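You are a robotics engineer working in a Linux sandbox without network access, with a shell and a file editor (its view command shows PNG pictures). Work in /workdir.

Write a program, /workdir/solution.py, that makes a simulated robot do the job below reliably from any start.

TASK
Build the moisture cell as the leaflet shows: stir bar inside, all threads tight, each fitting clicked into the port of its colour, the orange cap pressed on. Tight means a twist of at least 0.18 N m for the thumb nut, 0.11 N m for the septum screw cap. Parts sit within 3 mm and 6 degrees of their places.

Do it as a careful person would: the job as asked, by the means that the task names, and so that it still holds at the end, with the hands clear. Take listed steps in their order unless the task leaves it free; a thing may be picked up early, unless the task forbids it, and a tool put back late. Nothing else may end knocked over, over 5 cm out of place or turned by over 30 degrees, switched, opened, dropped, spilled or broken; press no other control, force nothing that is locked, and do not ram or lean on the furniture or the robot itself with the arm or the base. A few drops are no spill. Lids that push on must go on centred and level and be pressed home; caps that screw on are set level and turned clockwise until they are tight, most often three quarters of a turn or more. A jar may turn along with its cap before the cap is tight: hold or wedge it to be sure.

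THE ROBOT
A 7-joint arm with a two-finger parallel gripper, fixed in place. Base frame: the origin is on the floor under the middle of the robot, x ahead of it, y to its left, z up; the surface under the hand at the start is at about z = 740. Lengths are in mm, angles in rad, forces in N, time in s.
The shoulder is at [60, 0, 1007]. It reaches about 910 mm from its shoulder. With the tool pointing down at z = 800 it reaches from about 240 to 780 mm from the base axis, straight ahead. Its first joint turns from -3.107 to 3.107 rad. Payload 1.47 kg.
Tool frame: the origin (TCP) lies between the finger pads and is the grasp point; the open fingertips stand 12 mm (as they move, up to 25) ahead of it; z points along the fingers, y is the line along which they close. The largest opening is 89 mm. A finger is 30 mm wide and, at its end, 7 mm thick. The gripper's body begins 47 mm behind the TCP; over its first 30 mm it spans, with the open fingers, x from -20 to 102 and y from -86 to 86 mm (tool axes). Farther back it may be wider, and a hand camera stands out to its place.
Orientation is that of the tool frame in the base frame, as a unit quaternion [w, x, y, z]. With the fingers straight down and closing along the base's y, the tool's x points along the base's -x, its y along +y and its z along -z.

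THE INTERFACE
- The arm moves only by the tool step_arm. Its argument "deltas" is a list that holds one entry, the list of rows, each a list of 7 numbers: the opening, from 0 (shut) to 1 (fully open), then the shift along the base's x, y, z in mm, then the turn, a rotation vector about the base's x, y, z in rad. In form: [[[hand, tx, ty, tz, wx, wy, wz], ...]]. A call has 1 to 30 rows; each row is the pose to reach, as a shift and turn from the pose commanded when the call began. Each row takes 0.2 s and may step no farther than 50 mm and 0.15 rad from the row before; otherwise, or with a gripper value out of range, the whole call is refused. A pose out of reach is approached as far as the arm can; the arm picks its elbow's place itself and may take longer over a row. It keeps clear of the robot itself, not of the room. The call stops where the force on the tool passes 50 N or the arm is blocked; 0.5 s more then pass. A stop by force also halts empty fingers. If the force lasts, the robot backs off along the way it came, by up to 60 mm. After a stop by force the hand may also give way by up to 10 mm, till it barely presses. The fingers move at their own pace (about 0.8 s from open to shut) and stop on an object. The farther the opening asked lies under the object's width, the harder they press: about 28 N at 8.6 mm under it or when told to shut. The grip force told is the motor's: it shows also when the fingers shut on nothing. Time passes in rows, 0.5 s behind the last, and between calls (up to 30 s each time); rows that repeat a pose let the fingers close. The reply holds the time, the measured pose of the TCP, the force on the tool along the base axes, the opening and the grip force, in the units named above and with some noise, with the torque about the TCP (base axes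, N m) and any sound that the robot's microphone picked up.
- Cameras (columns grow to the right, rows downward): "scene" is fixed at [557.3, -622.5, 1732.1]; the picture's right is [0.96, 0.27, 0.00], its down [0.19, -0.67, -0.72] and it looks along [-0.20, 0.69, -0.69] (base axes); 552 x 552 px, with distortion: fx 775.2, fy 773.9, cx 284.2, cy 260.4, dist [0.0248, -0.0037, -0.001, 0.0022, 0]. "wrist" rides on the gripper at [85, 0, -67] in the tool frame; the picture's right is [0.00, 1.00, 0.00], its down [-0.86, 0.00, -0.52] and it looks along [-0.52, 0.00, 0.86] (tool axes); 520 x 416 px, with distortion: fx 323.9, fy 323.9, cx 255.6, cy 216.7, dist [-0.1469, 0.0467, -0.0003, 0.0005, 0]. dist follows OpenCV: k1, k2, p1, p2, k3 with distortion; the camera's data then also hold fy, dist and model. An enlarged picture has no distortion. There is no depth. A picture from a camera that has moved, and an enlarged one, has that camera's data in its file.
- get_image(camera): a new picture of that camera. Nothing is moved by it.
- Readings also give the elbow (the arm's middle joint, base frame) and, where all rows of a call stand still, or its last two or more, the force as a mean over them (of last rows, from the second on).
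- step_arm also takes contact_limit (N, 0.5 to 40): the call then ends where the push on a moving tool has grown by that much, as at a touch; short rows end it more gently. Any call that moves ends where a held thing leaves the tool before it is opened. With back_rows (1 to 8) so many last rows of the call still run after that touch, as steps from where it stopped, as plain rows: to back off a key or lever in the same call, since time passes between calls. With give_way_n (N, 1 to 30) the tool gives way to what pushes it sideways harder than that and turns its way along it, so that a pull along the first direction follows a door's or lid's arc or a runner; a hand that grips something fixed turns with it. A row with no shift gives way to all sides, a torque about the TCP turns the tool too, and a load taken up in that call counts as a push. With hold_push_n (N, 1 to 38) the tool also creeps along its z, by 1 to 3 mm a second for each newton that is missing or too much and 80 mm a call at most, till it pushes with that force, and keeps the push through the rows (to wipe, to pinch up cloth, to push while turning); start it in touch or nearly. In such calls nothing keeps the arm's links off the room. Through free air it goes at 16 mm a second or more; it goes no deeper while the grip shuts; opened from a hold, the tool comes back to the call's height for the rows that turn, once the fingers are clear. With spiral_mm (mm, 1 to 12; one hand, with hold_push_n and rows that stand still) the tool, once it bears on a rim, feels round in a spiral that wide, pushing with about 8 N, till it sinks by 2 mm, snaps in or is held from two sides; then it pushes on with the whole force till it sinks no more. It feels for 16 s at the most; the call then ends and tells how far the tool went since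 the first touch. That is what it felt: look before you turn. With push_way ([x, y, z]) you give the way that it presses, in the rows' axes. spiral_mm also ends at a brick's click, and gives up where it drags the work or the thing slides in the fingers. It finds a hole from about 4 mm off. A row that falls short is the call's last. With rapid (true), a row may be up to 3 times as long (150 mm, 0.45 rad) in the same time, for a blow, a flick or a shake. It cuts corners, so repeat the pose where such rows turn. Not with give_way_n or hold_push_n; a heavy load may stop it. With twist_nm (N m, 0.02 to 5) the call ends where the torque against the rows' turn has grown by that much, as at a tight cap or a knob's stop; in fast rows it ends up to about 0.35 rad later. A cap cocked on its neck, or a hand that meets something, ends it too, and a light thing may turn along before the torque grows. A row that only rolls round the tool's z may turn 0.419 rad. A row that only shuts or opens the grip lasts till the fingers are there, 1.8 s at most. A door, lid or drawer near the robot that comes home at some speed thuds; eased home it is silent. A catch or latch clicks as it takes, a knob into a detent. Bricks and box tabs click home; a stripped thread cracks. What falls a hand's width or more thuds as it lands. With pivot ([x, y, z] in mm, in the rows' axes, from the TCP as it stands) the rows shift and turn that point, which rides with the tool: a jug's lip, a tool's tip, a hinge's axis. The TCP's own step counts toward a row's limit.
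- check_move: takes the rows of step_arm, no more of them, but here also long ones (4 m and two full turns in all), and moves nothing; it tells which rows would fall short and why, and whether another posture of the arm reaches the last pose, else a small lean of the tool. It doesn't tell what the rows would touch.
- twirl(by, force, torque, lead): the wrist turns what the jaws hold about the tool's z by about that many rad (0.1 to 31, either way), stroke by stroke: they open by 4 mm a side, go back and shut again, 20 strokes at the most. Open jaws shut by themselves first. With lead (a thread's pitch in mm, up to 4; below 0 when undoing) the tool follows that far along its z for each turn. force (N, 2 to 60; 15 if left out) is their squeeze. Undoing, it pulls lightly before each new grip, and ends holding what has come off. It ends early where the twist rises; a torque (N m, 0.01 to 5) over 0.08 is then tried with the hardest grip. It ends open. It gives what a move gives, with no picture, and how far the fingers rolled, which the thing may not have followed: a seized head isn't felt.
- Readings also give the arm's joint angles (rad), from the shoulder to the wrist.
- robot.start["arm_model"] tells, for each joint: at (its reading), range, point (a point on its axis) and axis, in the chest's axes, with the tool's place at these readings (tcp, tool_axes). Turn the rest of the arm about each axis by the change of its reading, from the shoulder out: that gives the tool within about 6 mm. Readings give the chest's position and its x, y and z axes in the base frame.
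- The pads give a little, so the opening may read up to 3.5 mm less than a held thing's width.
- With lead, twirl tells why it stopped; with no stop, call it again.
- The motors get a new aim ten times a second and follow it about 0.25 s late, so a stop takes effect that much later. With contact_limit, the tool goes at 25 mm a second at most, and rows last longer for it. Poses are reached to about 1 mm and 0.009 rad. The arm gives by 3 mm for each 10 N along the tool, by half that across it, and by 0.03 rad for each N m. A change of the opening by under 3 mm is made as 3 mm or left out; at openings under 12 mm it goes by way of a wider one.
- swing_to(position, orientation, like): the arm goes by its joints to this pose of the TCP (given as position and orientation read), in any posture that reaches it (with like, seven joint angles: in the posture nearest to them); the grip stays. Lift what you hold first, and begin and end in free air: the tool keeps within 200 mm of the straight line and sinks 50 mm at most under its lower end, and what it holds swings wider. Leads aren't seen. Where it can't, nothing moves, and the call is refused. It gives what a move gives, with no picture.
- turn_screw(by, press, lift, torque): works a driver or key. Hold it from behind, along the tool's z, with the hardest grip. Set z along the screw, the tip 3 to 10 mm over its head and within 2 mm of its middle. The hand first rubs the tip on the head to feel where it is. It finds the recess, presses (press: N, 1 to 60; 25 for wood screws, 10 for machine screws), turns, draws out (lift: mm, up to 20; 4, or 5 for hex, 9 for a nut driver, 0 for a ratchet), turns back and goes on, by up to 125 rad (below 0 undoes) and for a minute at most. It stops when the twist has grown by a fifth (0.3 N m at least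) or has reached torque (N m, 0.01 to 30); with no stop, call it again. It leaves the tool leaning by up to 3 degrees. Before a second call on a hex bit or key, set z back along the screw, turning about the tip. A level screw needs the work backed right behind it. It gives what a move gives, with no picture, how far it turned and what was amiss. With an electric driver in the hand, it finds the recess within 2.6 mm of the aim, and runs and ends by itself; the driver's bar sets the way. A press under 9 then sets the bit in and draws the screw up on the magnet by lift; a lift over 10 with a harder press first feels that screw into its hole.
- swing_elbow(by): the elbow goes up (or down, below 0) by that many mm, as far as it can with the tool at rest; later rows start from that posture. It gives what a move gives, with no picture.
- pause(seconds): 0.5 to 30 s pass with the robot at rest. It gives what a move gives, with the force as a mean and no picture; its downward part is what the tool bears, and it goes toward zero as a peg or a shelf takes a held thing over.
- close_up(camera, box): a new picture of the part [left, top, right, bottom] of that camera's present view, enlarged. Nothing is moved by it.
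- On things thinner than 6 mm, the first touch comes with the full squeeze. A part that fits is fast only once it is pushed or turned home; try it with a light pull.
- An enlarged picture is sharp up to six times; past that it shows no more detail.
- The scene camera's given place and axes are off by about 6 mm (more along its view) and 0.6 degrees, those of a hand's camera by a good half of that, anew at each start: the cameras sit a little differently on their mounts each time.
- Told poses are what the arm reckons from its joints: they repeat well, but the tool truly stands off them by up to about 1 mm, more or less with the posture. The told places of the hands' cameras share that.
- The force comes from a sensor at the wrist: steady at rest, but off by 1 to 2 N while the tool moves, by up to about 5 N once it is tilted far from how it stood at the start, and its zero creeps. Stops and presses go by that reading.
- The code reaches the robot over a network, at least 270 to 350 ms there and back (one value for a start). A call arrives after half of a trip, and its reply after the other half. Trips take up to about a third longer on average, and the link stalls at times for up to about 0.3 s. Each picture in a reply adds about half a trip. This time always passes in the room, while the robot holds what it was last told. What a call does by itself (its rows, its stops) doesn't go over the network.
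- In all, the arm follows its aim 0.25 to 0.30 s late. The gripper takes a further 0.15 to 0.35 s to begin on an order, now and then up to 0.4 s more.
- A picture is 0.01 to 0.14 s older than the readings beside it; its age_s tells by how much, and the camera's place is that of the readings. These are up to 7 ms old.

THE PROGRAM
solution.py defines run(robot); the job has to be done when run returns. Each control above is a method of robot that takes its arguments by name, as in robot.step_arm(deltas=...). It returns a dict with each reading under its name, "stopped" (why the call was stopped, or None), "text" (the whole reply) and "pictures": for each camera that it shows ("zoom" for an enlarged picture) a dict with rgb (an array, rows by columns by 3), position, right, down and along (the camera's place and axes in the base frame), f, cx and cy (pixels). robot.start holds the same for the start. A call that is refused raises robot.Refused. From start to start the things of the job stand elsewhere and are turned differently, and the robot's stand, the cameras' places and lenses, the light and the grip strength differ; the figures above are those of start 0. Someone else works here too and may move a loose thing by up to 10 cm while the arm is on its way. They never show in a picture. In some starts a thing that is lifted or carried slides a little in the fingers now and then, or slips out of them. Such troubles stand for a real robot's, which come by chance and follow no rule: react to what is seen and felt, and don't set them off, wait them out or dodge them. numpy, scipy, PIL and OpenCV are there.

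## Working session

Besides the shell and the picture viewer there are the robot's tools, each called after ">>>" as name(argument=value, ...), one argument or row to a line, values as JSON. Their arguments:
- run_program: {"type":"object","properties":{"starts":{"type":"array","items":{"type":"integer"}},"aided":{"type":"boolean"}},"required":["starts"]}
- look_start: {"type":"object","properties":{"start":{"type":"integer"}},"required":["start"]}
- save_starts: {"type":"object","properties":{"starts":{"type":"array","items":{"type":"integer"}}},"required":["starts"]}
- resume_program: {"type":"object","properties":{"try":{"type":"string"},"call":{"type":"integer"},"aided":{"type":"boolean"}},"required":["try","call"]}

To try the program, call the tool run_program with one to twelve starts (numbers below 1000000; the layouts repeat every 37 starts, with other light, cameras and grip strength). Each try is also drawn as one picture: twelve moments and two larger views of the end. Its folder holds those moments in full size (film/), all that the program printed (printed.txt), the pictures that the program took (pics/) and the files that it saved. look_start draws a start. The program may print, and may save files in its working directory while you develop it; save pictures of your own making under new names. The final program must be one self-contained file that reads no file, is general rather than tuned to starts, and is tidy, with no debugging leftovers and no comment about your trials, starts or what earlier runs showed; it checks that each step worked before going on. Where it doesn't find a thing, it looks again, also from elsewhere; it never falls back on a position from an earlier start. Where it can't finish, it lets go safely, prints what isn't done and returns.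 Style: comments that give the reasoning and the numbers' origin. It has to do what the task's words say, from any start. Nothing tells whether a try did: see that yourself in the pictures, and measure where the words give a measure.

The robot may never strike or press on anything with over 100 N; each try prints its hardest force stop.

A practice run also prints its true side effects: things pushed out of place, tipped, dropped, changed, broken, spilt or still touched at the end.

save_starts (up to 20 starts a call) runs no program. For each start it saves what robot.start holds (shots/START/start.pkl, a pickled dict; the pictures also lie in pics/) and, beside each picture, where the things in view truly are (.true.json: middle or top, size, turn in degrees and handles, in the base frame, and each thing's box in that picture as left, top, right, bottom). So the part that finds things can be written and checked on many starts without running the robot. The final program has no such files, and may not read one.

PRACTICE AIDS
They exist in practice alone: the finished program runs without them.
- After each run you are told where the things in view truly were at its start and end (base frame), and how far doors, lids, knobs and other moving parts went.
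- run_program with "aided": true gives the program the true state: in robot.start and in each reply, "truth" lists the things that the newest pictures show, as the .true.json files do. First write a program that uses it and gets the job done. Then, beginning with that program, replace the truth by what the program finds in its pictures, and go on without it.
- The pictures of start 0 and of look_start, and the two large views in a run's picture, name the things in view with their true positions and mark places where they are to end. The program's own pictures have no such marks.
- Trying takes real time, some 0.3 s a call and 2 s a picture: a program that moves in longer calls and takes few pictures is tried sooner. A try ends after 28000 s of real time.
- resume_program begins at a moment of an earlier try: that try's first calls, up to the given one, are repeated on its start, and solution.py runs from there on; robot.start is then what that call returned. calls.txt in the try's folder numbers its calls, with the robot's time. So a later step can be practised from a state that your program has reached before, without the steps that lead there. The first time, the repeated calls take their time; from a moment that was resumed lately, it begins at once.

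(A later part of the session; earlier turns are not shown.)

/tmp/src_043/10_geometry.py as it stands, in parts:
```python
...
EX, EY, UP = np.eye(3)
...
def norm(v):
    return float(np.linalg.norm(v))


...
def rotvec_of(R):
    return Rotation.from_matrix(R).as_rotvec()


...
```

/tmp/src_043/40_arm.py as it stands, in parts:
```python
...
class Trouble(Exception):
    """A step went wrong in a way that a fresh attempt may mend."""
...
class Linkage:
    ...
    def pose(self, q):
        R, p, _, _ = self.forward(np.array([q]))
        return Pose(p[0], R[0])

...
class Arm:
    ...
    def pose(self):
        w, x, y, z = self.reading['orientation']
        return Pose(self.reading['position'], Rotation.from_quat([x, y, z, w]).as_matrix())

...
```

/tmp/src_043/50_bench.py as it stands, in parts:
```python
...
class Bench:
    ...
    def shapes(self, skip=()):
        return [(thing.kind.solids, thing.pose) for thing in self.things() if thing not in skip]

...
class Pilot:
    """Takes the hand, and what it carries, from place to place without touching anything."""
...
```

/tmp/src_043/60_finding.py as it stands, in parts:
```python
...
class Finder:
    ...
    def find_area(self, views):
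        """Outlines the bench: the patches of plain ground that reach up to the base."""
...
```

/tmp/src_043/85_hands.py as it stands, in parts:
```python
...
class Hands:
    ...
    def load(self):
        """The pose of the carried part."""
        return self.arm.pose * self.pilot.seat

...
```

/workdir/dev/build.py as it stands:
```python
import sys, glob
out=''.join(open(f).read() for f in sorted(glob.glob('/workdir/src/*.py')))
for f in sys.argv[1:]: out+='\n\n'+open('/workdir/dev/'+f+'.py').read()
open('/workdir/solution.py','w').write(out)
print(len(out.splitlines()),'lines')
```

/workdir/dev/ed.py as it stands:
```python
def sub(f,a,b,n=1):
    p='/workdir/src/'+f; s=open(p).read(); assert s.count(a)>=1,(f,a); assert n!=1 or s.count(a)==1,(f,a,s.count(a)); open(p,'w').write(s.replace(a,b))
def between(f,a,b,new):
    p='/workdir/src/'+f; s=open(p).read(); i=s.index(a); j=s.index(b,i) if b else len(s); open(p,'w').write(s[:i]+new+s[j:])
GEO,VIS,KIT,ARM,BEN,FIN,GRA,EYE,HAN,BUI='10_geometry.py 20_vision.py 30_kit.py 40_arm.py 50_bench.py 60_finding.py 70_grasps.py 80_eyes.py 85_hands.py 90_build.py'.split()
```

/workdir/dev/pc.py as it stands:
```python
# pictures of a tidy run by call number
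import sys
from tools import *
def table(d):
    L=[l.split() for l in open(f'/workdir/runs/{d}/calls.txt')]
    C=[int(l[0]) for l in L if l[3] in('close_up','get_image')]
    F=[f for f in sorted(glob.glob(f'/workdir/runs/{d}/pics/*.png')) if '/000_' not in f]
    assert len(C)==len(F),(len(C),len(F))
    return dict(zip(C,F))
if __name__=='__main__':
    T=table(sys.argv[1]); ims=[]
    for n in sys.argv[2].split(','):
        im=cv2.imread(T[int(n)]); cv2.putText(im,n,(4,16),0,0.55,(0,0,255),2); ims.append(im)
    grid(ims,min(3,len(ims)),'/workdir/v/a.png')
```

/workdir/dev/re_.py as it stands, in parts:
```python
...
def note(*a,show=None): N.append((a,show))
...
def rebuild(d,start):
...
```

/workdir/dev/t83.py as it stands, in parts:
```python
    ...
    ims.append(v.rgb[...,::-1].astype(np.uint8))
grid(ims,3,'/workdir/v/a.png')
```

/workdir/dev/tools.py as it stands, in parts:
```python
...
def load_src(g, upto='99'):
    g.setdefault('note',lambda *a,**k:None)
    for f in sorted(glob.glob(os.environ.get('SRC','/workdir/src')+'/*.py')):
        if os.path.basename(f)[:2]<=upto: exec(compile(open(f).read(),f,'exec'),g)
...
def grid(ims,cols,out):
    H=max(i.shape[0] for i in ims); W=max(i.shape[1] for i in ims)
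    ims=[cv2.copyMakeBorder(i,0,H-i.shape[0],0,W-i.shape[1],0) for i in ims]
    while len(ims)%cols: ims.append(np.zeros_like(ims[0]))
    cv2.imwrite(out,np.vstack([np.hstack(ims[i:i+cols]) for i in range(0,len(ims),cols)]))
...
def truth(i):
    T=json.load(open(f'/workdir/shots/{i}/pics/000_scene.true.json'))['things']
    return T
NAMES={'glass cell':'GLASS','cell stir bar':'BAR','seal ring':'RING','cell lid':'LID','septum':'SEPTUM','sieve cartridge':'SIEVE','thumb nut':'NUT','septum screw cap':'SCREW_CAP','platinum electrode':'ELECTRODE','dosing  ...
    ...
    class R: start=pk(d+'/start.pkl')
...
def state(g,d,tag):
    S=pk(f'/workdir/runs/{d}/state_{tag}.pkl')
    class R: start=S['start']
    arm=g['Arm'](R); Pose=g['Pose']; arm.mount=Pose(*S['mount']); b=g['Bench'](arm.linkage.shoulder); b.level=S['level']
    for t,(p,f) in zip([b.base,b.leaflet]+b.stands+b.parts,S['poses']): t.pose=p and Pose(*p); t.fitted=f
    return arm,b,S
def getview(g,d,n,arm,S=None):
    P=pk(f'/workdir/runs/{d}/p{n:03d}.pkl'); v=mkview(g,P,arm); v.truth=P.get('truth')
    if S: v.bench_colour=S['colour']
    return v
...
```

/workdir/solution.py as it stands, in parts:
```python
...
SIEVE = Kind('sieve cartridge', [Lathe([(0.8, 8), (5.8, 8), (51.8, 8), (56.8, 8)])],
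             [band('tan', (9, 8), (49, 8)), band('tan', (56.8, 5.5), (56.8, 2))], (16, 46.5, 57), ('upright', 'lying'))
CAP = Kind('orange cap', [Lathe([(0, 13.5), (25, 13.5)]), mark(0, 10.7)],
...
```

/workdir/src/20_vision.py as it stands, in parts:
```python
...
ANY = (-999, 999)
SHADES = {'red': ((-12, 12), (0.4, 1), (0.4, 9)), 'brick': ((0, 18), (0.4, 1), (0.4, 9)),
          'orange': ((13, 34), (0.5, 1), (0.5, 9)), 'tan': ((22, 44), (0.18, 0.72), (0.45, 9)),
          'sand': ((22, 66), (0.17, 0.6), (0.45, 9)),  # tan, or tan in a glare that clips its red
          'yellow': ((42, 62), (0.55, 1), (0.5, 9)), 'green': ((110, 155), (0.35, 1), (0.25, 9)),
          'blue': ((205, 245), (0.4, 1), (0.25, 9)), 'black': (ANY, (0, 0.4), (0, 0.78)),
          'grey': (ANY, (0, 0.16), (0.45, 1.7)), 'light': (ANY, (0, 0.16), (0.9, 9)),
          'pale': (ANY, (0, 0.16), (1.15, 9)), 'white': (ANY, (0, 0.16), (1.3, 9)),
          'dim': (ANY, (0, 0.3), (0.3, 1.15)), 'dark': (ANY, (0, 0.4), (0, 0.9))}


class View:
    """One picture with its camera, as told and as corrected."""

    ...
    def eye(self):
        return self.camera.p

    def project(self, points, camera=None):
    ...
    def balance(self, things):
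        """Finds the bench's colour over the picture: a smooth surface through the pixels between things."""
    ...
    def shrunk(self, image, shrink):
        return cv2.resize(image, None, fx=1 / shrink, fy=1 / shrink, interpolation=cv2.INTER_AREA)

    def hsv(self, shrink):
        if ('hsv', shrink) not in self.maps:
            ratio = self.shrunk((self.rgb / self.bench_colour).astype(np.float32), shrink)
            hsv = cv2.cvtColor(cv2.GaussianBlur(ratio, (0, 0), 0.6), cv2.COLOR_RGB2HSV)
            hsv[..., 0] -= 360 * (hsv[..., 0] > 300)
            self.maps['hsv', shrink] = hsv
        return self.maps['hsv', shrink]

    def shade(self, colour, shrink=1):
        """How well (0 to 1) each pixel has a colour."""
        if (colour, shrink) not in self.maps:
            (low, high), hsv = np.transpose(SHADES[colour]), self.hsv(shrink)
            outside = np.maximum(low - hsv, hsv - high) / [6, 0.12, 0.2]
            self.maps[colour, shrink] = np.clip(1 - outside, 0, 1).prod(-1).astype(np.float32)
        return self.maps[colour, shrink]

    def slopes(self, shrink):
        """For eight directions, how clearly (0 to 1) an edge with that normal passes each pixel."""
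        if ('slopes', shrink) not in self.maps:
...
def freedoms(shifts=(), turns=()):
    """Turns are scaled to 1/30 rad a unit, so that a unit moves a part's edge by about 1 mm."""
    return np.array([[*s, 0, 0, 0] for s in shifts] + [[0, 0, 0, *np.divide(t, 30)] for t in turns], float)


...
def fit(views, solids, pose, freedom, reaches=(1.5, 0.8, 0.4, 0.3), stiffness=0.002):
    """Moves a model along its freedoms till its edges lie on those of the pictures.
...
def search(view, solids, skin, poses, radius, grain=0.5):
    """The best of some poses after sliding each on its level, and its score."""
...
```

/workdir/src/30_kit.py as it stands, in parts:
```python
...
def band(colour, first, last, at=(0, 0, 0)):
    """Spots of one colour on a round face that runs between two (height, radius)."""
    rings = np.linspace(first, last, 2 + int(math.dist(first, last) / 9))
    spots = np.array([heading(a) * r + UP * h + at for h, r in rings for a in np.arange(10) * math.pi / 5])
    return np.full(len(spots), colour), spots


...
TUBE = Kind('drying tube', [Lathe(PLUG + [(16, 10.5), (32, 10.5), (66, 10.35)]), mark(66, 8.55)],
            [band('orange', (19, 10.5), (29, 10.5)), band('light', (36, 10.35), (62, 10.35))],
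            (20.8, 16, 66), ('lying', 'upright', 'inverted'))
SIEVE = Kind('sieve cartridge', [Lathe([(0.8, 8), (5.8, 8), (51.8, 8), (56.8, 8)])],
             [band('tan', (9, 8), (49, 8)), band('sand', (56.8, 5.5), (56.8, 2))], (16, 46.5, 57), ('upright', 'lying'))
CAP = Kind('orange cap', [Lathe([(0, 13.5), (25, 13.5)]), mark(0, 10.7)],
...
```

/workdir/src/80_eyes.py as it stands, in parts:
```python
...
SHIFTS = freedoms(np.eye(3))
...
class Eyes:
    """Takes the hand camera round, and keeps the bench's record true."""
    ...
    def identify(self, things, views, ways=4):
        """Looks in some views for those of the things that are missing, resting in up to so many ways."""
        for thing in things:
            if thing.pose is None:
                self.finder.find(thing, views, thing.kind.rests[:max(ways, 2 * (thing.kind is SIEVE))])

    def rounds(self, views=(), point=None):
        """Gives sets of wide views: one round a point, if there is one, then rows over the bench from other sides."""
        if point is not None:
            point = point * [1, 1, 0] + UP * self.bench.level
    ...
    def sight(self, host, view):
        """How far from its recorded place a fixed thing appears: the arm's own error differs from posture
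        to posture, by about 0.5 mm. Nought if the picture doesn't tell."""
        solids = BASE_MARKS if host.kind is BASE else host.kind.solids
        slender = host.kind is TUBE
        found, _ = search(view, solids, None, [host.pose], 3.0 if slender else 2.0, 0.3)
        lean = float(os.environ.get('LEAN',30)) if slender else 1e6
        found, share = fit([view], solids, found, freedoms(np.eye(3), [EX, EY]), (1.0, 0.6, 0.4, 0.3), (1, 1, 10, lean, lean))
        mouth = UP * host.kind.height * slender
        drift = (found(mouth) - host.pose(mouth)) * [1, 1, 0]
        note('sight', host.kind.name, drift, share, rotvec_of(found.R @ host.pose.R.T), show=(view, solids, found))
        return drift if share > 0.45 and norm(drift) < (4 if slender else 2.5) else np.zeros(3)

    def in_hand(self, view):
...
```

```bash
cd /workdir/dev; cat > _e.py <<'E'
from ed import *
sub(EYE,"""        slender = host.kind is TUBE
        found, _ = search(view, solids, None, [host.pose], 3.0 if slender else 2.0, 0.3)
        lean = float(os.environ.get('LEAN',30)) if slender else 1e6
        found, share = fit([view], solids, found, freedoms(np.eye(3), [EX, EY]), (1.0, 0.6, 0.4, 0.3), (1, 1, 10, lean, lean))
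        mouth = UP * host.kind.height * slender
        drift = (found(mouth) - host.pose(mouth)) * [1, 1, 0]
        note('sight', host.kind.name, drift, share, rotvec_of(found.R @ host.pose.R.T), show=(view, solids, found))
        return drift if share > 0.45 and norm(drift) < (4 if slender else 2.5) else np.zeros(3)
""","""        reach = 3.0 if host.kind is TUBE else 2.0  # the tube may also lean in its port
        found, _ = search(view, solids, None, [host.pose], reach, 0.3)
        found, share = fit([view], solids, found, SHIFTS, (1.0, 0.6, 0.4, 0.3), (1, 1, 10))
        drift = (found.p - host.pose.p) * [1, 1, 0]
        note('sight', host.kind.name, found.p - host.pose.p, share, show=(view, solids, found))
        return drift if share > 0.45 and norm(drift) < reach + 0.5 else np.zeros(3)
""")
sub(EYE,"""        if thing.pose is None:
            raise Trouble(f'the {thing.kind.name} was not found')
        self.lost.pop(thing, None)
""","""        if thing.pose is None:
            if point is not None:
                self.lost[thing] = point
            raise Trouble(f'the {thing.kind.name} was not found')
        self.lost.pop(thing, None)
""")
E
python _e.py
cat > t85.py <<'E'
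from tools import *
rows=[]
for d in sorted(glob.glob('/workdir/runs/0[2-4][0-9]_start*')):
    fs=sorted(f for f in glob.glob(d+'/pics/*wrist.png') if '/000_' not in f)[:4]
    if len(fs)<4: continue
    m=np.median([np.median(cv2.imread(f)[:300,:,::-1].reshape(-1,3),axis=0) for f in fs],axis=0)
    rows.append((m.max(),os.path.basename(d),m))
rows.sort(key=lambda r:r[0])
print(len(rows))
for r in rows[:6]+rows[-14:]: print(r[1],r[2])
E
python t85.py
```

```text
50
037_start35 [107.5 111.  114.5]
037_start36 [109.5 114.  116.5]
035_start62 [106.5 113.5 117.5]
037_start34 [116. 118. 107.]
037_start308 [119.5 120.5 117. ]
043_start315 [114.5 124.  124. ]
037_start311 [150.5 157.  158. ]
035_start59 [159. 159. 156.]
037_start312 [159.  156.  148.5]
035_start21 [151.5 156.  160. ]
035_start63 [154. 157. 160.]
043_start329 [105.5 143.  163.5]
036_start300 [155.5 164.5 165.5]
036_start299 [162. 169. 169.]
037_start32 [173.5 171.  159. ]
035_start58 [165. 168. 174.]
037_start33 [169.5 172.5 174. ]
040_start33 [169. 173. 174.]
043_start339 [192. 181. 170.]
043_start336 [220.  213.5 200. ]
```

```bash
cd /workdir/runs; grep -n -i "force\b.*stop\|stopped" 043_start315/calls.txt | head; head -5 043_start315/calls.txt | cut -c1-250; for s in 320 327 339 345; do echo == $s; cat 043_start$s/printed.txt; done
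```

```text
1 2.0 s step_arm
2 4.0 s swing_to
3 5.9 s swing_to
4 6.2 s get_image
5 7.6 s step_arm
== 320
Trying again: the fingers met something on their way to the stir bar.
Trying again: the fingers met something on their way to the stir bar.
The moisture cell is built.
== 327
Trying again: the fingers did not close on the septum screw cap.
The moisture cell is built.
== 339
Trying again: the drying tube does not go in.
Trying again: the hand stopped on its way up (stopped in row 3: the held thing left the tool; the commanded pose is now the measured one).
The moisture cell is built.
== 345
Trying again: the arm stopped on its way (the held thing left the tool; the commanded pose is now the measured one).
The moisture cell is built.
```

```bash
cd /workdir/dev; cat > t86.py <<'E'
import re_
from re_ import *
gain=float(sys.argv[1])
def picture(f):
    P=json.load(open(f[:-4]+'.json')); P['rgb']=np.clip(cv2.imread(f)[...,::-1]*gain,0,255); return P
re_.picture=picture
B,T,wide=rebuild('043_start336',336)
b,E=B.bench,B.eyes
E.finder.find_area(wide)
things=b.parts[:10]+b.stands+b.parts[10:]
E.identify(things,wide,1)
Tr=truth(336); inv={v:k for k,v in NAMES.items()}
for t in things:
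    nm=next((k for k,v in NAMES.items() if globals()[v] is t.kind),None)
    c=[x for x in Tr if x['name'].startswith(nm)] if nm else []
    e=t.pose and c and min(norm((t.middle-np.array(x.get('centre',x.get('top'))))[:2]) for x in c)
    print(t.kind.name,'NONE' if t.pose is None else ('%.1f'%e if e else 'found'),end=' | ')
print()
E
for g in 1.0 1.07 1.13; do python t86.py $g > /tmp/t86_$g.txt 2>&1 & done; wait; cat /tmp/t86_1.0.txt /tmp/t86_1.07.txt /tmp/t86_1.13.txt; cat ../src/60_finding.py
```

```text
agreement 0.7831845235643298 [479.77 409.45 740.41] [216.39 210.51 196.8 ]
lid 1.7 | seal ring 1.1 | drain tube 0.3 | dosing tip 1.3 | electrode 0.8 | port stopper NONE | drying tube NONE | orange cap NONE | sieve cartridge NONE | septum 1.4 | rack found | stopper stand found | septum stand found | sieve stand found | glass cell 1.1 | thumb nut 0.8 | thumb nut 0.6 | septum screw cap 1.0 | stir bar NONE | 
agreement 0.7701233532472774 [479.78 409.46 740.39] [232.53 226.29 211.71]
lid NONE | seal ring 1.1 | drain tube 0.3 | dosing tip 1.4 | electrode 0.7 | port stopper NONE | drying tube NONE | orange cap NONE | sieve cartridge NONE | septum 1.5 | rack found | stopper stand found | septum stand found | sieve stand NONE | glass cell 1.1 | thumb nut 0.7 | thumb nut 0.5 | septum screw cap 0.9 | stir bar NONE | 
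agreement 0.7727616646772473 [479.77 409.47 740.37] [244.8  239.76 225.51]
lid NONE | seal ring 1.1 | drain tube 0.4 | dosing tip 1.4 | electrode 0.8 | port stopper 1.3 | drying tube NONE | orange cap NONE | sieve cartridge NONE | septum 1.4 | rack NONE | stopper stand NONE | septum stand NONE | sieve stand found | glass cell 3.2 | thumb nut 0.6 | thumb nut 0.7 | septum screw cap 0.9 | stir bar NONE | 


# ---------------------------------------------------------------- finding things

LEVEL_MOVES = freedoms([EX, EY], [UP])


def peaks(image, size):
    """The pixels where spots about `size` across stand out from their surroundings, clearest first."""
    spots = cv2.GaussianBlur(image, (0, 0), size / 2.8) - 0.8 * cv2.GaussianBlur(image, (0, 0), size)
    rows, columns = np.nonzero((spots >= cv2.dilate(spots, np.ones((int(size * 0.7) | 1,) * 2))) & (spots > 0.015))
    return [np.array([columns[k], rows[k]], float) for k in np.argsort(-spots[rows, columns])[:60]]


def yaws_of(kind, rest):
    """Turns to try, so close that the ends of the thing are never over 3 mm off."""
    period, arm = (2 * math.pi, kind.height / 2) if rest in ('lying', 'tipped') else (kind.period, kind.radius)
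    return np.linspace(0, period, max(1, math.ceil(period * arm / 6)), endpoint=False)


def attitudes(kind):
    """Orientations in which a part may have come to rest, so close that its ends are never over 7 mm off."""
    step = float(np.clip(10 / kind.size, 0.2, 0.4))
    steepest = 0.7 if kind in (LID, RING) else math.pi / 2 if kind in (BAR, SIEVE) else math.pi
    tilts = [turn(heading(way) * tilt) for tilt in np.linspace(0, steepest, math.ceil(steepest / step) + 1)
             for way in np.linspace(0, 2 * math.pi, max(1, round(2 * math.pi * math.sin(tilt) / step)), endpoint=False)]
    if kind is RING:
        tilts += [tilt @ turn(EX * math.pi) for tilt in tilts]
    return [tilt @ turn(UP * spin) for tilt in tilts for spin in np.arange(0, kind.period or step, step)], step


def vote(views, kind, turns, points, grain):
    """For each of some orientations, the score and the pose at that one of some points where all views
    together show the thing best."""
    centre, found = points.mean(0), []
    offsets = [view.project(points) - view.project(centre) for view in views]
    radii = [np.abs(offset).max() / view.scale(centre) + 2 * grain for view, offset in zip(views, offsets)]
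    cells = {}
    for R in turns:
        total = 0
        for k, view in enumerate(views):
            scores, shrink, share = score_map(view, kind.solids, kind.skin, kind.placed(centre, R), radii[k], grain)
            if k not in cells:
                cells[k] = (np.round(offsets[k] / shrink).astype(int) + len(scores) // 2) @ [1, len(scores)]
            total = total + scores.ravel()[cells[k]] * min(1, share / 0.6)
        found.append((float(total.max()) / len(views), kind.placed(points[total.argmax()], R)))
    return sorted(found, key=lambda pair: -pair[0])


def calibrate(views, base):
    """The hand camera's true place on its mount, and the base's pose, from views of its ring and studs."""
    mount_moves, base_moves = freedoms(np.eye(3), np.eye(3) / 10), freedoms(np.eye(3), [UP])
    apparent = []
    for view in views:
        view.camera = view.told
        # The told camera is off by up to 12 mm, so each view first finds the base for itself.
        guesses = [base.shifted(view.camera.axis * depth) for depth in (-8, 0, 8)]
        pose, _ = search(view, BASE_MARKS, None, guesses, 25, 0.8)
        apparent.append(fit([view], BASE_MARKS, pose, base_moves, (3, 2, 1, 0.6))[0])

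    def unpack(x):
        return nudged(Pose(), mount_moves, x[:6], np.zeros(3)), nudged(base, base_moves, x[6:], base.p)

    x = np.zeros(10)
    for reach, softness in ((0.8, 30), (1.5, 0.6), (1.0, 0.6), (0.6, 0.6), (0.4, 0.6)):
        pairs = [match_edges(view, BASE_MARKS, pose, reach) for view, pose in zip(views, apparent)]

        def misfit(y):
            mount, pose = unpack(y)
            return np.concatenate([((view.project(pose(points), view.told * mount) - found) * normals).sum(1)
                                   / view.scale(base.p) for view, (points, found, normals, _) in zip(views, pairs)])

        weights = np.concatenate([pair[3] for pair in pairs])
        for soft in (softness, 0.6):
            x = solve(misfit, x, weights, soft, np.full(10, 0.01))
        mount, pose = unpack(x)
        apparent = [pose] * len(views)
        for view in views:
            view.camera = view.told * mount
    return mount, pose, float(np.average(np.abs(misfit(x)) < 0.6, weights=weights + 0.1))


class Finder:
    """Finds things in wide pictures of the bench."""

    def __init__(self, bench):
        self.bench = bench
        self.area = None  # the outline of the bench top

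    def find_base(self, view):
        """The base shows as a blue ring, 68 mm across; the turn comes from its block and studs."""
        best, best_score, level = None, 0.3, self.bench.level
        blobs, _ = ndimage.label(ndimage.binary_dilation(view.shade('blue') > 0.3))
        for rows, columns in ndimage.find_objects(blobs):
            point = view.at_height([(columns.start + columns.stop) / 2, (rows.start + rows.stop) / 2], level + 40)
            if 50 < (columns.stop - columns.start) / view.scale(point) < 100:
                poses = [upright([*point[:2], level], yaw) for yaw in np.radians(np.arange(0, 360, 5))]
                pose, score = search(view, BASE.solids, None, poses, 8)
                if score > best_score:
                    best, best_score = fit([view], BASE.solids, pose, LEVEL_MOVES, (5, 3, 2))[0], score
        return best

    def find_leaflet(self, views):
        """The leaflet stands behind the base and faces it."""
        base = self.bench.base.pose
        view = min(views, key=lambda view: norm((view.eye - base.p)[:2]))
        pose = base * upright([0, 200, 0]) * LEAFLET_LEAN
        for radius, span in ((130, 0.5), (45, 0.15), (12, 0.04)):
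            poses = [pose.turned(turn(UP * yaw), pose.p) for yaw in np.linspace(-span, span, 25)]
            pose, _ = search(view, LEAFLET_FACE, None, poses, radius, radius / 25)
        self.bench.leaflet.pose = fit(views, LEAFLET_FACE, pose, LEVEL_MOVES, (4, 2))[0] * LEAFLET_LEAN.inverse()

    def find_area(self, views):
        """Outlines the bench: the patches of plain ground that reach up to the base."""
        base = self.bench.base.pose
        cells = base(np.moveaxis(np.mgrid[-700:700:4, -400:400:4, 0:1], 0, -1)[:, :, 0])
        votes = np.zeros(cells.shape[:2])
        for view in views:
            pixels = view.project(cells)
            u, v = np.moveaxis(np.clip(np.round(pixels), 0, view.size - 1).astype(int), -1, 0)
            _, saturation, brightness = np.moveaxis(view.hsv(1)[v, u], -1, 0)
            open_view = view.shows(pixels) & ~view.covered(view.fingers + self.bench.shapes(), 6)[v, u]
            votes += open_view * np.where((saturation < 0.1) & (np.abs(brightness - 1) < 0.22), 1, -1)
        patches, _ = ndimage.label(ndimage.binary_opening(votes > 0, iterations=3))
        beside_base = patches[np.linalg.norm(cells - base.p, axis=-1) < 220]
        top = np.isin(patches, beside_base[beside_base > 0])
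        self.area = cv2.boxPoints(cv2.minAreaRect(cells[top][:, :2].astype(np.float32)))

    def inside(self, point):
        """How far (mm) a point lies inside the bench's edge."""
        return cv2.pointPolygonTest(self.area, tuple(map(float, point[:2])), True)

    def seeds(self, views, kind):
        """Places worth trying, as (view, point): unexplained spots of the kind's colour and size."""
        size = 2 * min(kind.hull.half[:2])
        z = self.bench.level + min(kind.height, 3 * size)
        found = []
        for view in views:
            image = np.maximum(view.slopes(1).max(0) - 0.15, 0)
            if kind.skin:
                image = image * cv2.dilate(view.shade(kind.skin[0][0]), np.ones((3, 3)))
            image = image * ~view.covered(view.fingers + self.bench.shapes(self.holders(kind)), 2.5)
            scale = view.scale(view.at_height(view.centre, z))
            points = [view.at_height(pixel, z) for pixel in peaks(image, min(size, 16 if kind is LID else 99) * scale)]
            found += [(view, point) for point in points if self.inside(point) > 0][:6 if kind.period else 12]
        return found

    def holders(self, kind):
        """The things that may take up the same place: the rack and what stands in it."""
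        rack = self.bench.stands[0]
        if kind is rack.kind:
            return [part for part in self.bench.parts if 'racked' in part.kind.rests]
        return [rack] if 'racked' in kind.rests else []

    def find(self, thing, views, rests):
        """Looks for a thing in some views, and sets its pose if it is there. Gives the likeliest pose, if any."""
        kind, size = thing.kind, thing.kind.size

        def screen(point):
            for view in views:
                view.screens = self.bench.screens(view.eye, point, size)

        for view in views:
            view.discount(self.bench.shapes(self.holders(kind)))
        rough = []
        for (view, point), rest in itertools.product(self.seeds(views, kind), rests):
            screen(point)
            yaws = self.bench.base.pose.yaw + yaws_of(kind, rest)
            poses = [self.bench.resting(kind, rest, point, yaw) for yaw in yaws]
            rough.append(search(view, kind.solids, kind.skin, poses, 6 + 0.55 * size, size / 30))
        best, best_score = None, 0.15
        for pose, _ in sorted(rough, key=lambda found: -found[1])[:4 + 2 * len(rests)]:
            screen(pose(kind.middle))
            pose, _ = fit(views, kind.solids, pose, LEVEL_MOVES, (3, 2, 1.5))
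            score = evidence(views, kind.solids, kind.skin, pose)
            if score > best_score and self.plausible(kind, pose):
                best, best_score = pose, score
        if best:
            # A part that lies close to another thing has lost some edges along with that thing's.
            for view in views:
                view.discount([])
            screen(best(kind.middle))
            best_score = evidence(views, kind.solids, kind.skin, best)
        # Clear glass, and parts that stand half hidden in the rack, show fewer of their edges.
        thing.pose = best if best_score > (0.25 if kind is GLASS or 'racked' in rests else 0.35) else None
        note('find', kind.name, best_score)
        return best

    def find_fallen(self, thing, views, point, radius):
        """Looks for a part that may rest on or against other things, any way up, within a radius of a point."""
        bench, kind = self.bench, thing.kind
        grain, (turns, step) = float(np.clip(kind.size / 18, 1, 2.5)), attitudes(kind)
        across = np.arange(-radius, radius + 1, 2 * grain)
        heights = np.arange(min(kind.hull.half), 150, 2 * grain) + bench.level
        points = np.stack(np.meshgrid(point[0] + across, point[1] + across, heights), -1).reshape(-1, 3)
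        gaps = np.minimum(bench.gaps(points, 0, self.holders(kind), kind.size + 1), points[:, 2] - bench.level)
        # Its middle is neither inside another thing nor farther from all than its own size.
        points = points[(gaps > 2) & (gaps < kind.size) & ((points[:, 2] < bench.level + 50 + kind.size) | (gaps < 15))]
        for view in views:
            view.discount(bench.shapes(self.holders(kind)))
            view.screens = []
        rough = []
        for _, pose in vote(views, kind, turns, points, grain):
            if len(rough) < 8 and all(norm(pose(kind.middle) - other(kind.middle)) > 8
                                      or angle_between(pose.axis, other.axis) > 2 * step for other in rough):
                rough.append(pose)
        best, best_score = None, 0.0
        for pose in rough:
            for pose, score in self.refine(kind, views, pose, step / 2, grain / 2):
                if score > best_score and self.plausible(kind, pose):
                    best, best_score = pose, score
        note('fallen', kind.name, best_score, best and (best(kind.middle), best.axis))
        thing.pose = best if best_score > 0.27 else None

    def refine(self, kind, views, pose, step, grain):
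        """Fits a rough pose with all its freedoms, and laid flat if it nearly is; gives each with its score."""
        bench, middle, axes = self.bench, pose(kind.middle), pose.R.T[:3 if kind.period else 2]
        for view in views:
            view.screens = bench.screens(view.eye, middle, kind.size + 10)

        def fitted(turns, points, moves):
            found = vote(views, kind, turns, points, grain)[0][1]
            found, share = fit(views, kind.solids, found, moves, (3 * grain, 1.5, 1.0, 0.6, 0.4))
            return found, math.sqrt(share * evidence(views, kind.solids, kind.skin, found, 0.8))

        turns = [turn(np.array(x) @ axes) @ pose.R for x in itertools.product((-step, 0, step), repeat=len(axes))]
        offsets = np.array(list(itertools.product(range(-6, 7), repeat=3))) * 1.6 * grain
        if kind in (CAP, SCREW_CAP, RING):  # their outlines hardly tell one end from the other
            turns += [R @ turn(EX * math.pi) for R in turns]
        pose, score = fitted(turns, middle + offsets, freedoms(np.eye(3), axes))
        # Whatever doesn't rest flat has to lean on something.
        if bench.room(pose(husk(kind)), 0) < 4:
            yield pose, 0.9 * score
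        for rest in kind.rests:
            flat = bench.resting(kind, rest, pose(kind.middle), bearing(pose.axis) if leans(pose) else pose.yaw)
            if angle_between(flat.axis, pose.axis) < 0.35 and norm(flat(kind.middle) - pose(kind.middle)) < 12:
                turns = [turn(UP * yaw) @ flat.R for yaw in (-step / 2, 0, step / 2)]
                yield fitted(turns, flat(kind.middle) + offsets[offsets[:, 2] == 0], LEVEL_MOVES)

    def plausible(self, kind, pose):
        """Whether a thing could be there: on the bench, and in nothing but a part that it may have pushed aside."""
        bench, middle, skip = self.bench, pose(kind.middle), self.holders(kind)
        points = pose(husk(kind))
        return (self.inside(middle) > -12 and bench.clearance(kind, pose) > -2.5
                and bench.room(middle[None], 0, skip) > 2.5 and bench.room(points, 0, skip) > -14
                and bench.room(points, 0, skip + bench.parts) > -2.5)

    def recheck(self, thing, views):
        """Corrects the record of a loose part that may have been pushed aside."""
        pose, middle, thing.pose = thing.pose, thing.middle, None
        self.find(thing, views, thing.kind.rests)
        if thing.pose is None or not 4 < norm(thing.middle - middle) < 80:
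            thing.pose = pose
```

```bash
cd /workdir/dev; cat > t87.py <<'E'
from re_ import *
B,T,wide=rebuild('043_start336',336)
Tr=truth(336); ims=[]
for v in wide:
    im=cv2.resize(v.rgb[...,::-1].astype(np.uint8),None,fx=1.5,fy=1.5)
    for x in Tr:
        if any(x['name'].startswith(k) for k in NAMES):
            u=v.project(np.array(x.get('centre',x.get('top')),float))*1.5
            cv2.putText(im,x['name'][:12],(int(u[0])+12,int(u[1])),0,0.4,(255,0,0),1)
    ims.append(im)
grid(ims,2,'/workdir/v/a.png')
print(sorted(T)[:30],[os.path.basename(T[k]) for k in sorted(T)[:30]])
E
python t87.py
```

```text
agreement 0.7831845235643298 [479.77 409.45 740.41] [216.39 210.51 196.8 ]
[3, 6, 9, 12, 14, 16, 19, 22, 24, 28, 31, 34, 37, 40, 43, 46, 49, 52, 56, 59, 62, 65, 69, 74, 80, 88, 91, 94, 97, 100] ['004_wrist.png', '007_wrist.png', '011_wrist.png', '015_wrist.png', '017_zoom.png', '020_zoom.png', '024_zoom.png', '028_zoom.png', '030_zoom.png', '036_wrist.png', '039_wrist.png', '043_wrist.png', '047_wrist.png', '050_wrist.png', '055_wrist.png', '058_wrist.png', '062_wrist.png', '065_wrist.png', '071_wrist.png', '074_wrist.png', '078_wrist.png', '081_wrist.png', '086_zoom.png', '092_zoom.png', '099_zoom.png', '108_zoom.png', '111_wrist.png', '114_wrist.png', '118_wrist.png', '121_wrist.png']
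```

View /workdir/v/a.png

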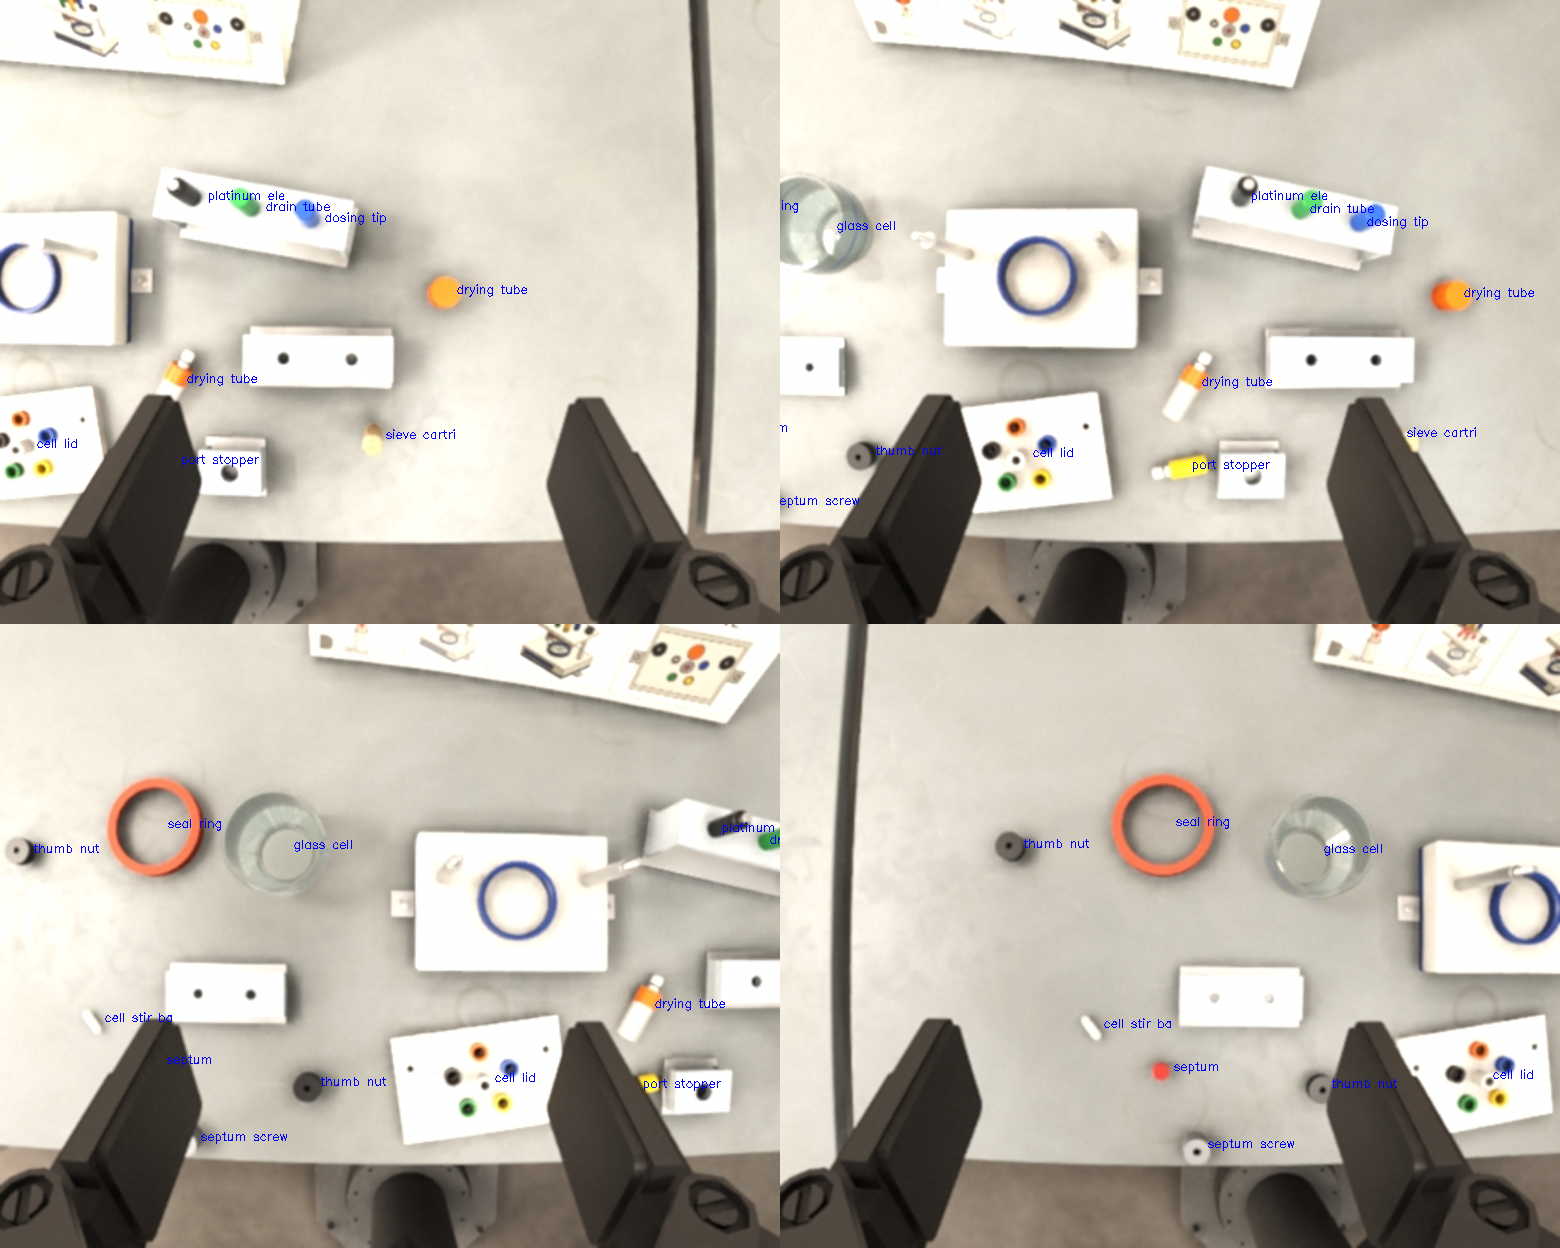

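```bash
cd /workdir/dev; cat > _e.py <<'E'
from ed import *
sub(VIS,"""          'sand': ((22, 66), (0.17, 0.6), (0.45, 9)),  # tan, or tan in a glare that clips its red
""","")
sub(KIT,"band('sand', (56.8, 5.5), (56.8, 2))]","band('tan', (56.8, 5.5), (56.8, 2))]")
sub(VIS,"""          'dim': (ANY, (0, 0.3), (0.3, 1.15)), 'dark': (ANY, (0, 0.4), (0, 0.9))}
""","""          'dim': (ANY, (0, 0.3), (0.3, 1.15)), 'dark': (ANY, (0, 0.4), (0, 0.9))}
# In bright light a channel clips at 255. Its true value may then be this high; red is the strongest in all
# the colours that clip.
UNCLIPPED = np.array([1.55, 1.37, 1.4])
""")
sub(VIS,"""    def hsv(self, shrink):
        if ('hsv', shrink) not in self.maps:
            ratio = self.shrunk((self.rgb / self.bench_colour).astype(np.float32), shrink)
            hsv = cv2.cvtColor(cv2.GaussianBlur(ratio, (0, 0), 0.6), cv2.COLOR_RGB2HSV)
            hsv[..., 0] -= 360 * (hsv[..., 0] > 300)
            self.maps['hsv', shrink] = hsv
        return self.maps['hsv', shrink]

    def shade(self, colour, shrink=1):
        \"\"\"How well (0 to 1) each pixel has a colour.\"\"\"
        if (colour, shrink) not in self.maps:
            (low, high), hsv = np.transpose(SHADES[colour]), self.hsv(shrink)
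            outside = np.maximum(low - hsv, hsv - high) / [6, 0.12, 0.2]
            self.maps[colour, shrink] = np.clip(1 - outside, 0, 1).prod(-1).astype(np.float32)
""","""    def hsv(self, shrink):
        \"\"\"Two readings of the picture: as it is, and with its clipped channels made up for.\"\"\"
        if ('hsv', shrink) not in self.maps:
            plain = self.rgb / self.bench_colour
            ratios = [self.shrunk(ratio.astype(np.float32), shrink)
                      for ratio in (plain, np.maximum(plain, UNCLIPPED * (self.rgb > 248)))]
            hsv = np.array([cv2.cvtColor(cv2.GaussianBlur(ratio, (0, 0), 0.6), cv2.COLOR_RGB2HSV) for ratio in ratios])
            hsv[..., 0] -= 360 * (hsv[..., 0] > 300)
            self.maps['hsv', shrink] = hsv
        return self.maps['hsv', shrink]

    def shade(self, colour, shrink=1):
        \"\"\"How well (0 to 1) each pixel has a colour.\"\"\"
        if (colour, shrink) not in self.maps:
            (low, high), hsv = np.transpose(SHADES[colour]), self.hsv(shrink)
            outside = np.maximum(low - hsv, hsv - high) / [6, 0.12, 0.2]
            self.maps[colour, shrink] = np.clip(1 - outside, 0, 1).prod(-1).max(0).astype(np.float32)
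""")
sub(FIN,"view.hsv(1)[v, u]","view.hsv(1)[0, v, u]")
E
python _e.py; grep -n "hsv(" ../src/*.py
for g in 1.0 1.07 1.13; do python t86.py $g > /tmp/t86_$g.txt 2>&1 & done; python t84.py > /tmp/t84.txt; wait; cat /tmp/t86_1.0.txt /tmp/t86_1.07.txt /tmp/t86_1.13.txt; tail -5 /tmp/t84.txt; nproc
```

```text
../src/20_vision.py:117:    def hsv(self, shrink):
../src/20_vision.py:131:            (low, high), hsv = np.transpose(SHADES[colour]), self.hsv(shrink)
../src/60_finding.py:121:            _, saturation, brightness = np.moveaxis(view.hsv(1)[0, v, u], -1, 0)
agreement 0.7831845235643298 [479.77 409.45 740.41] [216.39 210.51 196.8 ]
lid 0.2 | seal ring 1.1 | drain tube 0.3 | dosing tip 1.3 | electrode 0.8 | port stopper 0.9 | drying tube 1.9 | orange cap 1.8 | sieve cartridge 2.2 | septum 1.4 | rack found | stopper stand found | septum stand found | sieve stand found | glass cell 1.1 | thumb nut 0.8 | thumb nut 0.6 | septum screw cap 1.0 | stir bar 1.6 | 
agreement 0.7701233532472774 [479.78 409.46 740.39] [232.53 226.29 211.71]
lid 0.2 | seal ring 1.1 | drain tube 0.3 | dosing tip 1.4 | electrode 0.7 | port stopper 0.5 | drying tube 1.8 | orange cap 2.0 | sieve cartridge NONE | septum 1.5 | rack found | stopper stand found | septum stand found | sieve stand found | glass cell 1.1 | thumb nut 0.7 | thumb nut 0.5 | septum screw cap 0.9 | stir bar 1.5 | 
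agreement 0.7727616646772473 [479.77 409.47 740.37] [244.8  239.76 225.51]
lid 0.2 | seal ring 1.2 | drain tube 0.6 | dosing tip 1.3 | electrode 0.8 | port stopper 1.2 | drying tube 1.7 | orange cap 2.0 | sieve cartridge NONE | septum 1.4 | rack found | stopper stand found | septum stand found | sieve stand found | glass cell 1.2 | thumb nut 0.6 | thumb nut 0.7 | septum screw cap 0.9 | stir bar NONE | 
336 392 sieve  sight [0.33 1.62 0.01] 0.49 off [-0.01  0.05  1.57] [0.57 0.57 0.19 0.15 0.09]
336 394 sieve  sight [ 0.53  1.52 -0.02] 0.50 off [0.01 0.   0.01] [0.53 0.11 0.13 0.07 0.01]
336 397 sieve  sight [ 0.45  2.69 -0.01] 0.49 off [ 0.02 -0.    1.05] [0.58 0.26 0.17 0.07 0.02]
sieve cartridge mean 0.59 sd 0.76 min -1.03 max 1.95
orange cap mean -0.15 sd 0.40 min -1.03 max 1.00
2
```

```bash
cd /workdir/dev; cat > t88.py <<'E'
from tools import *
N=[]
def note(*a,show=None): N.append(a)
load_src(globals())
target=float(sys.argv[1]); miss=0; wrong=0
for d in sorted(glob.glob('/workdir/runs/03[56]_start*'))[::int(sys.argv[2])]:
    d=os.path.basename(d)
    arm,b,S=state(globals(),d,'00'); E=Eyes(Pilot(arm,b))
    ns=[int(os.path.basename(f)[1:4]) for f in sorted(glob.glob(f'/workdir/runs/{d}/p[0-9]*.pkl'))]
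    views=[]
    for n in ns:
        v=getview(globals(),d,n,arm)
        if v.focal[0]>400: break
        views.append(v)
    views=views[-4:]
    gain=target/max(S['colour']) if target else 1
    things=b.parts[:10]+b.stands+b.parts[10:]
    Tr=[x for v in views for x in (v.truth or [])]
    old={t:t.pose for t in things}
    for t in things: t.pose=None
    for v in views:
        v.rgb=np.clip(v.rgb*gain,0,255).astype(np.float32); v.bench_colour=np.median(v.rgb.reshape(-1,3),axis=0); v.balance(b.shapes())
    E.finder.find_area(views); t0=time.time(); E.identify(things,views,1); out=[]
    for t in things:
        if t.pose is None: out.append(t.kind.name+' NONE'); miss+=1; continue
        nm=next((k for k,v in NAMES.items() if globals()[v] is t.kind),None)
        c=[np.array(x.get('centre',x.get('top'))) for x in Tr if nm and x['name'].startswith(nm)] or [old[u](u.kind.middle) for u in things if u.kind is t.kind and old[u]]
        e=min(norm((t.middle-x)[:2]) for x in c)
        if e>5: out.append(t.kind.name+' %.0f'%e); wrong+=1
    print(d,'%.1fs'%(time.time()-t0),out,flush=True)
print('miss',miss,'wrong',wrong)
E
(SRC=/tmp/src_043 python t88.py 0 1 > /tmp/o0.txt 2>&1; SRC=/tmp/src_043 python t88.py 220 2 > /tmp/o220.txt 2>&1) & (python t88.py 0 1 > /tmp/n0.txt 2>&1;  python t88.py 220 2 > /tmp/n220.txt 2>&1); wait; for f in o0 n0 o220 n220; do echo == $f; grep -v "\[\]" /tmp/$f.txt; done; tail -3 /tmp/n0.txt
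```

```text
Still running in the background as job /tmp/bash_jobs.1000/bc89b7ae4e4e (pid 6924).
```

```bash
for f in o0 n0 o220 n220; do echo == $f; cat /tmp/$f.txt; done
```

```text
== o0
035_start21 56.8s ['port stopper 15', 'glass cell 5']
035_start23 38.4s []
035_start57 38.3s []
035_start58 37.6s []
035_start59 39.7s []
035_start60 33.4s []
035_start61 41.9s ['drying tube NONE']
035_start62 33.9s []
035_start63 37.9s []
035_start64 34.8s []
035_start65 34.3s []
035_start66 38.1s []
036_start296 37.8s []
036_start297 35.7s []
036_start298 32.3s []
036_start299 37.7s []
036_start300 31.2s []
036_start301 37.2s []
036_start302 35.5s []
036_start303 34.4s []
036_start304 29.4s []
036_start305 42.6s []
036_start306 36.8s []
036_start307 39.3s []
miss 1 wrong 2
== n0
035_start21 57.5s ['port stopper 15', 'glass cell 5']
035_start23 36.3s []
035_start57 41.6s []
035_start58 36.2s []
035_start59 37.9s []
035_start60 43.8s []
035_start61 47.8s ['drying tube NONE']
035_start62 39.2s []
035_start63 36.1s []
035_start64 35.4s []
035_start65 34.5s []
035_start66 47.5s []
036_start296 35.1s []
036_start297 39.2s []
036_start298 38.0s []
036_start299 32.6s []
036_start300 34.1s []
036_start301 36.4s []
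036_start302 32.9s []
036_start303 33.4s []
036_start304 37.4s []
036_start305 39.5s []
036_start306 35.7s []
036_start307 47.4s []
miss 1 wrong 2
== o220
035_start21 46.5s ['stir bar NONE']
035_start57 45.5s []
035_start59 37.4s ['orange cap NONE', 'sieve cartridge NONE', 'stir bar NONE']
035_start61 41.4s ['drying tube NONE', 'sieve cartridge NONE', 'stir bar NONE']
035_start63 36.6s ['septum stand NONE', 'stir bar NONE']
035_start65 42.4s ['port stopper NONE', 'drying tube NONE', 'orange cap NONE', 'sieve cartridge NONE', 'sieve stand NONE', 'stir bar NONE']
036_start296 44.5s ['lid NONE', 'stir bar NONE']
== n220
035_start21 50.6s []
035_start57 41.0s ['port stopper 16']
035_start59 39.4s []
035_start61 44.3s ['drying tube NONE']
035_start63 47.2s []
```

```bash
sleep 200; cat /tmp/n220.txt /tmp/o220.txt | grep -v "\[\]"; kill -- -$(cat /tmp/bash_jobs.1000/bc89b7ae4e4e/pid) 2>/dev/null; cd /workdir/dev; head -3 y1.py; python build.py hook y1
```

```text
035_start57 41.0s ['port stopper 16']
035_start61 44.3s ['drying tube NONE']
035_start21 46.5s ['stir bar NONE']
035_start59 37.4s ['orange cap NONE', 'sieve cartridge NONE', 'stir bar NONE']
035_start61 41.4s ['drying tube NONE', 'sieve cartridge NONE', 'stir bar NONE']
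035_start63 36.6s ['septum stand NONE', 'stir bar NONE']
035_start65 42.4s ['port stopper NONE', 'drying tube NONE', 'orange cap NONE', 'sieve cartridge NONE', 'sieve stand NONE', 'stir bar NONE']
036_start296 44.5s ['lid NONE', 'stir bar NONE']
036_start298 38.4s ['sieve stand NONE', 'stir bar NONE']
036_start300 37.6s ['stir bar NONE']
036_start302 34.6s ['sieve cartridge NONE', 'stir bar NONE']
036_start304 37.7s ['drying tube NONE', 'rack NONE', 'stir bar NONE']
036_start306 42.5s ['sieve cartridge NONE', 'septum stand NONE', 'stir bar NONE']
miss 28 wrong 0
SKIP=(); RESUME=None
def done_hook(name):
    j=DEV['job']
2707 lines
```

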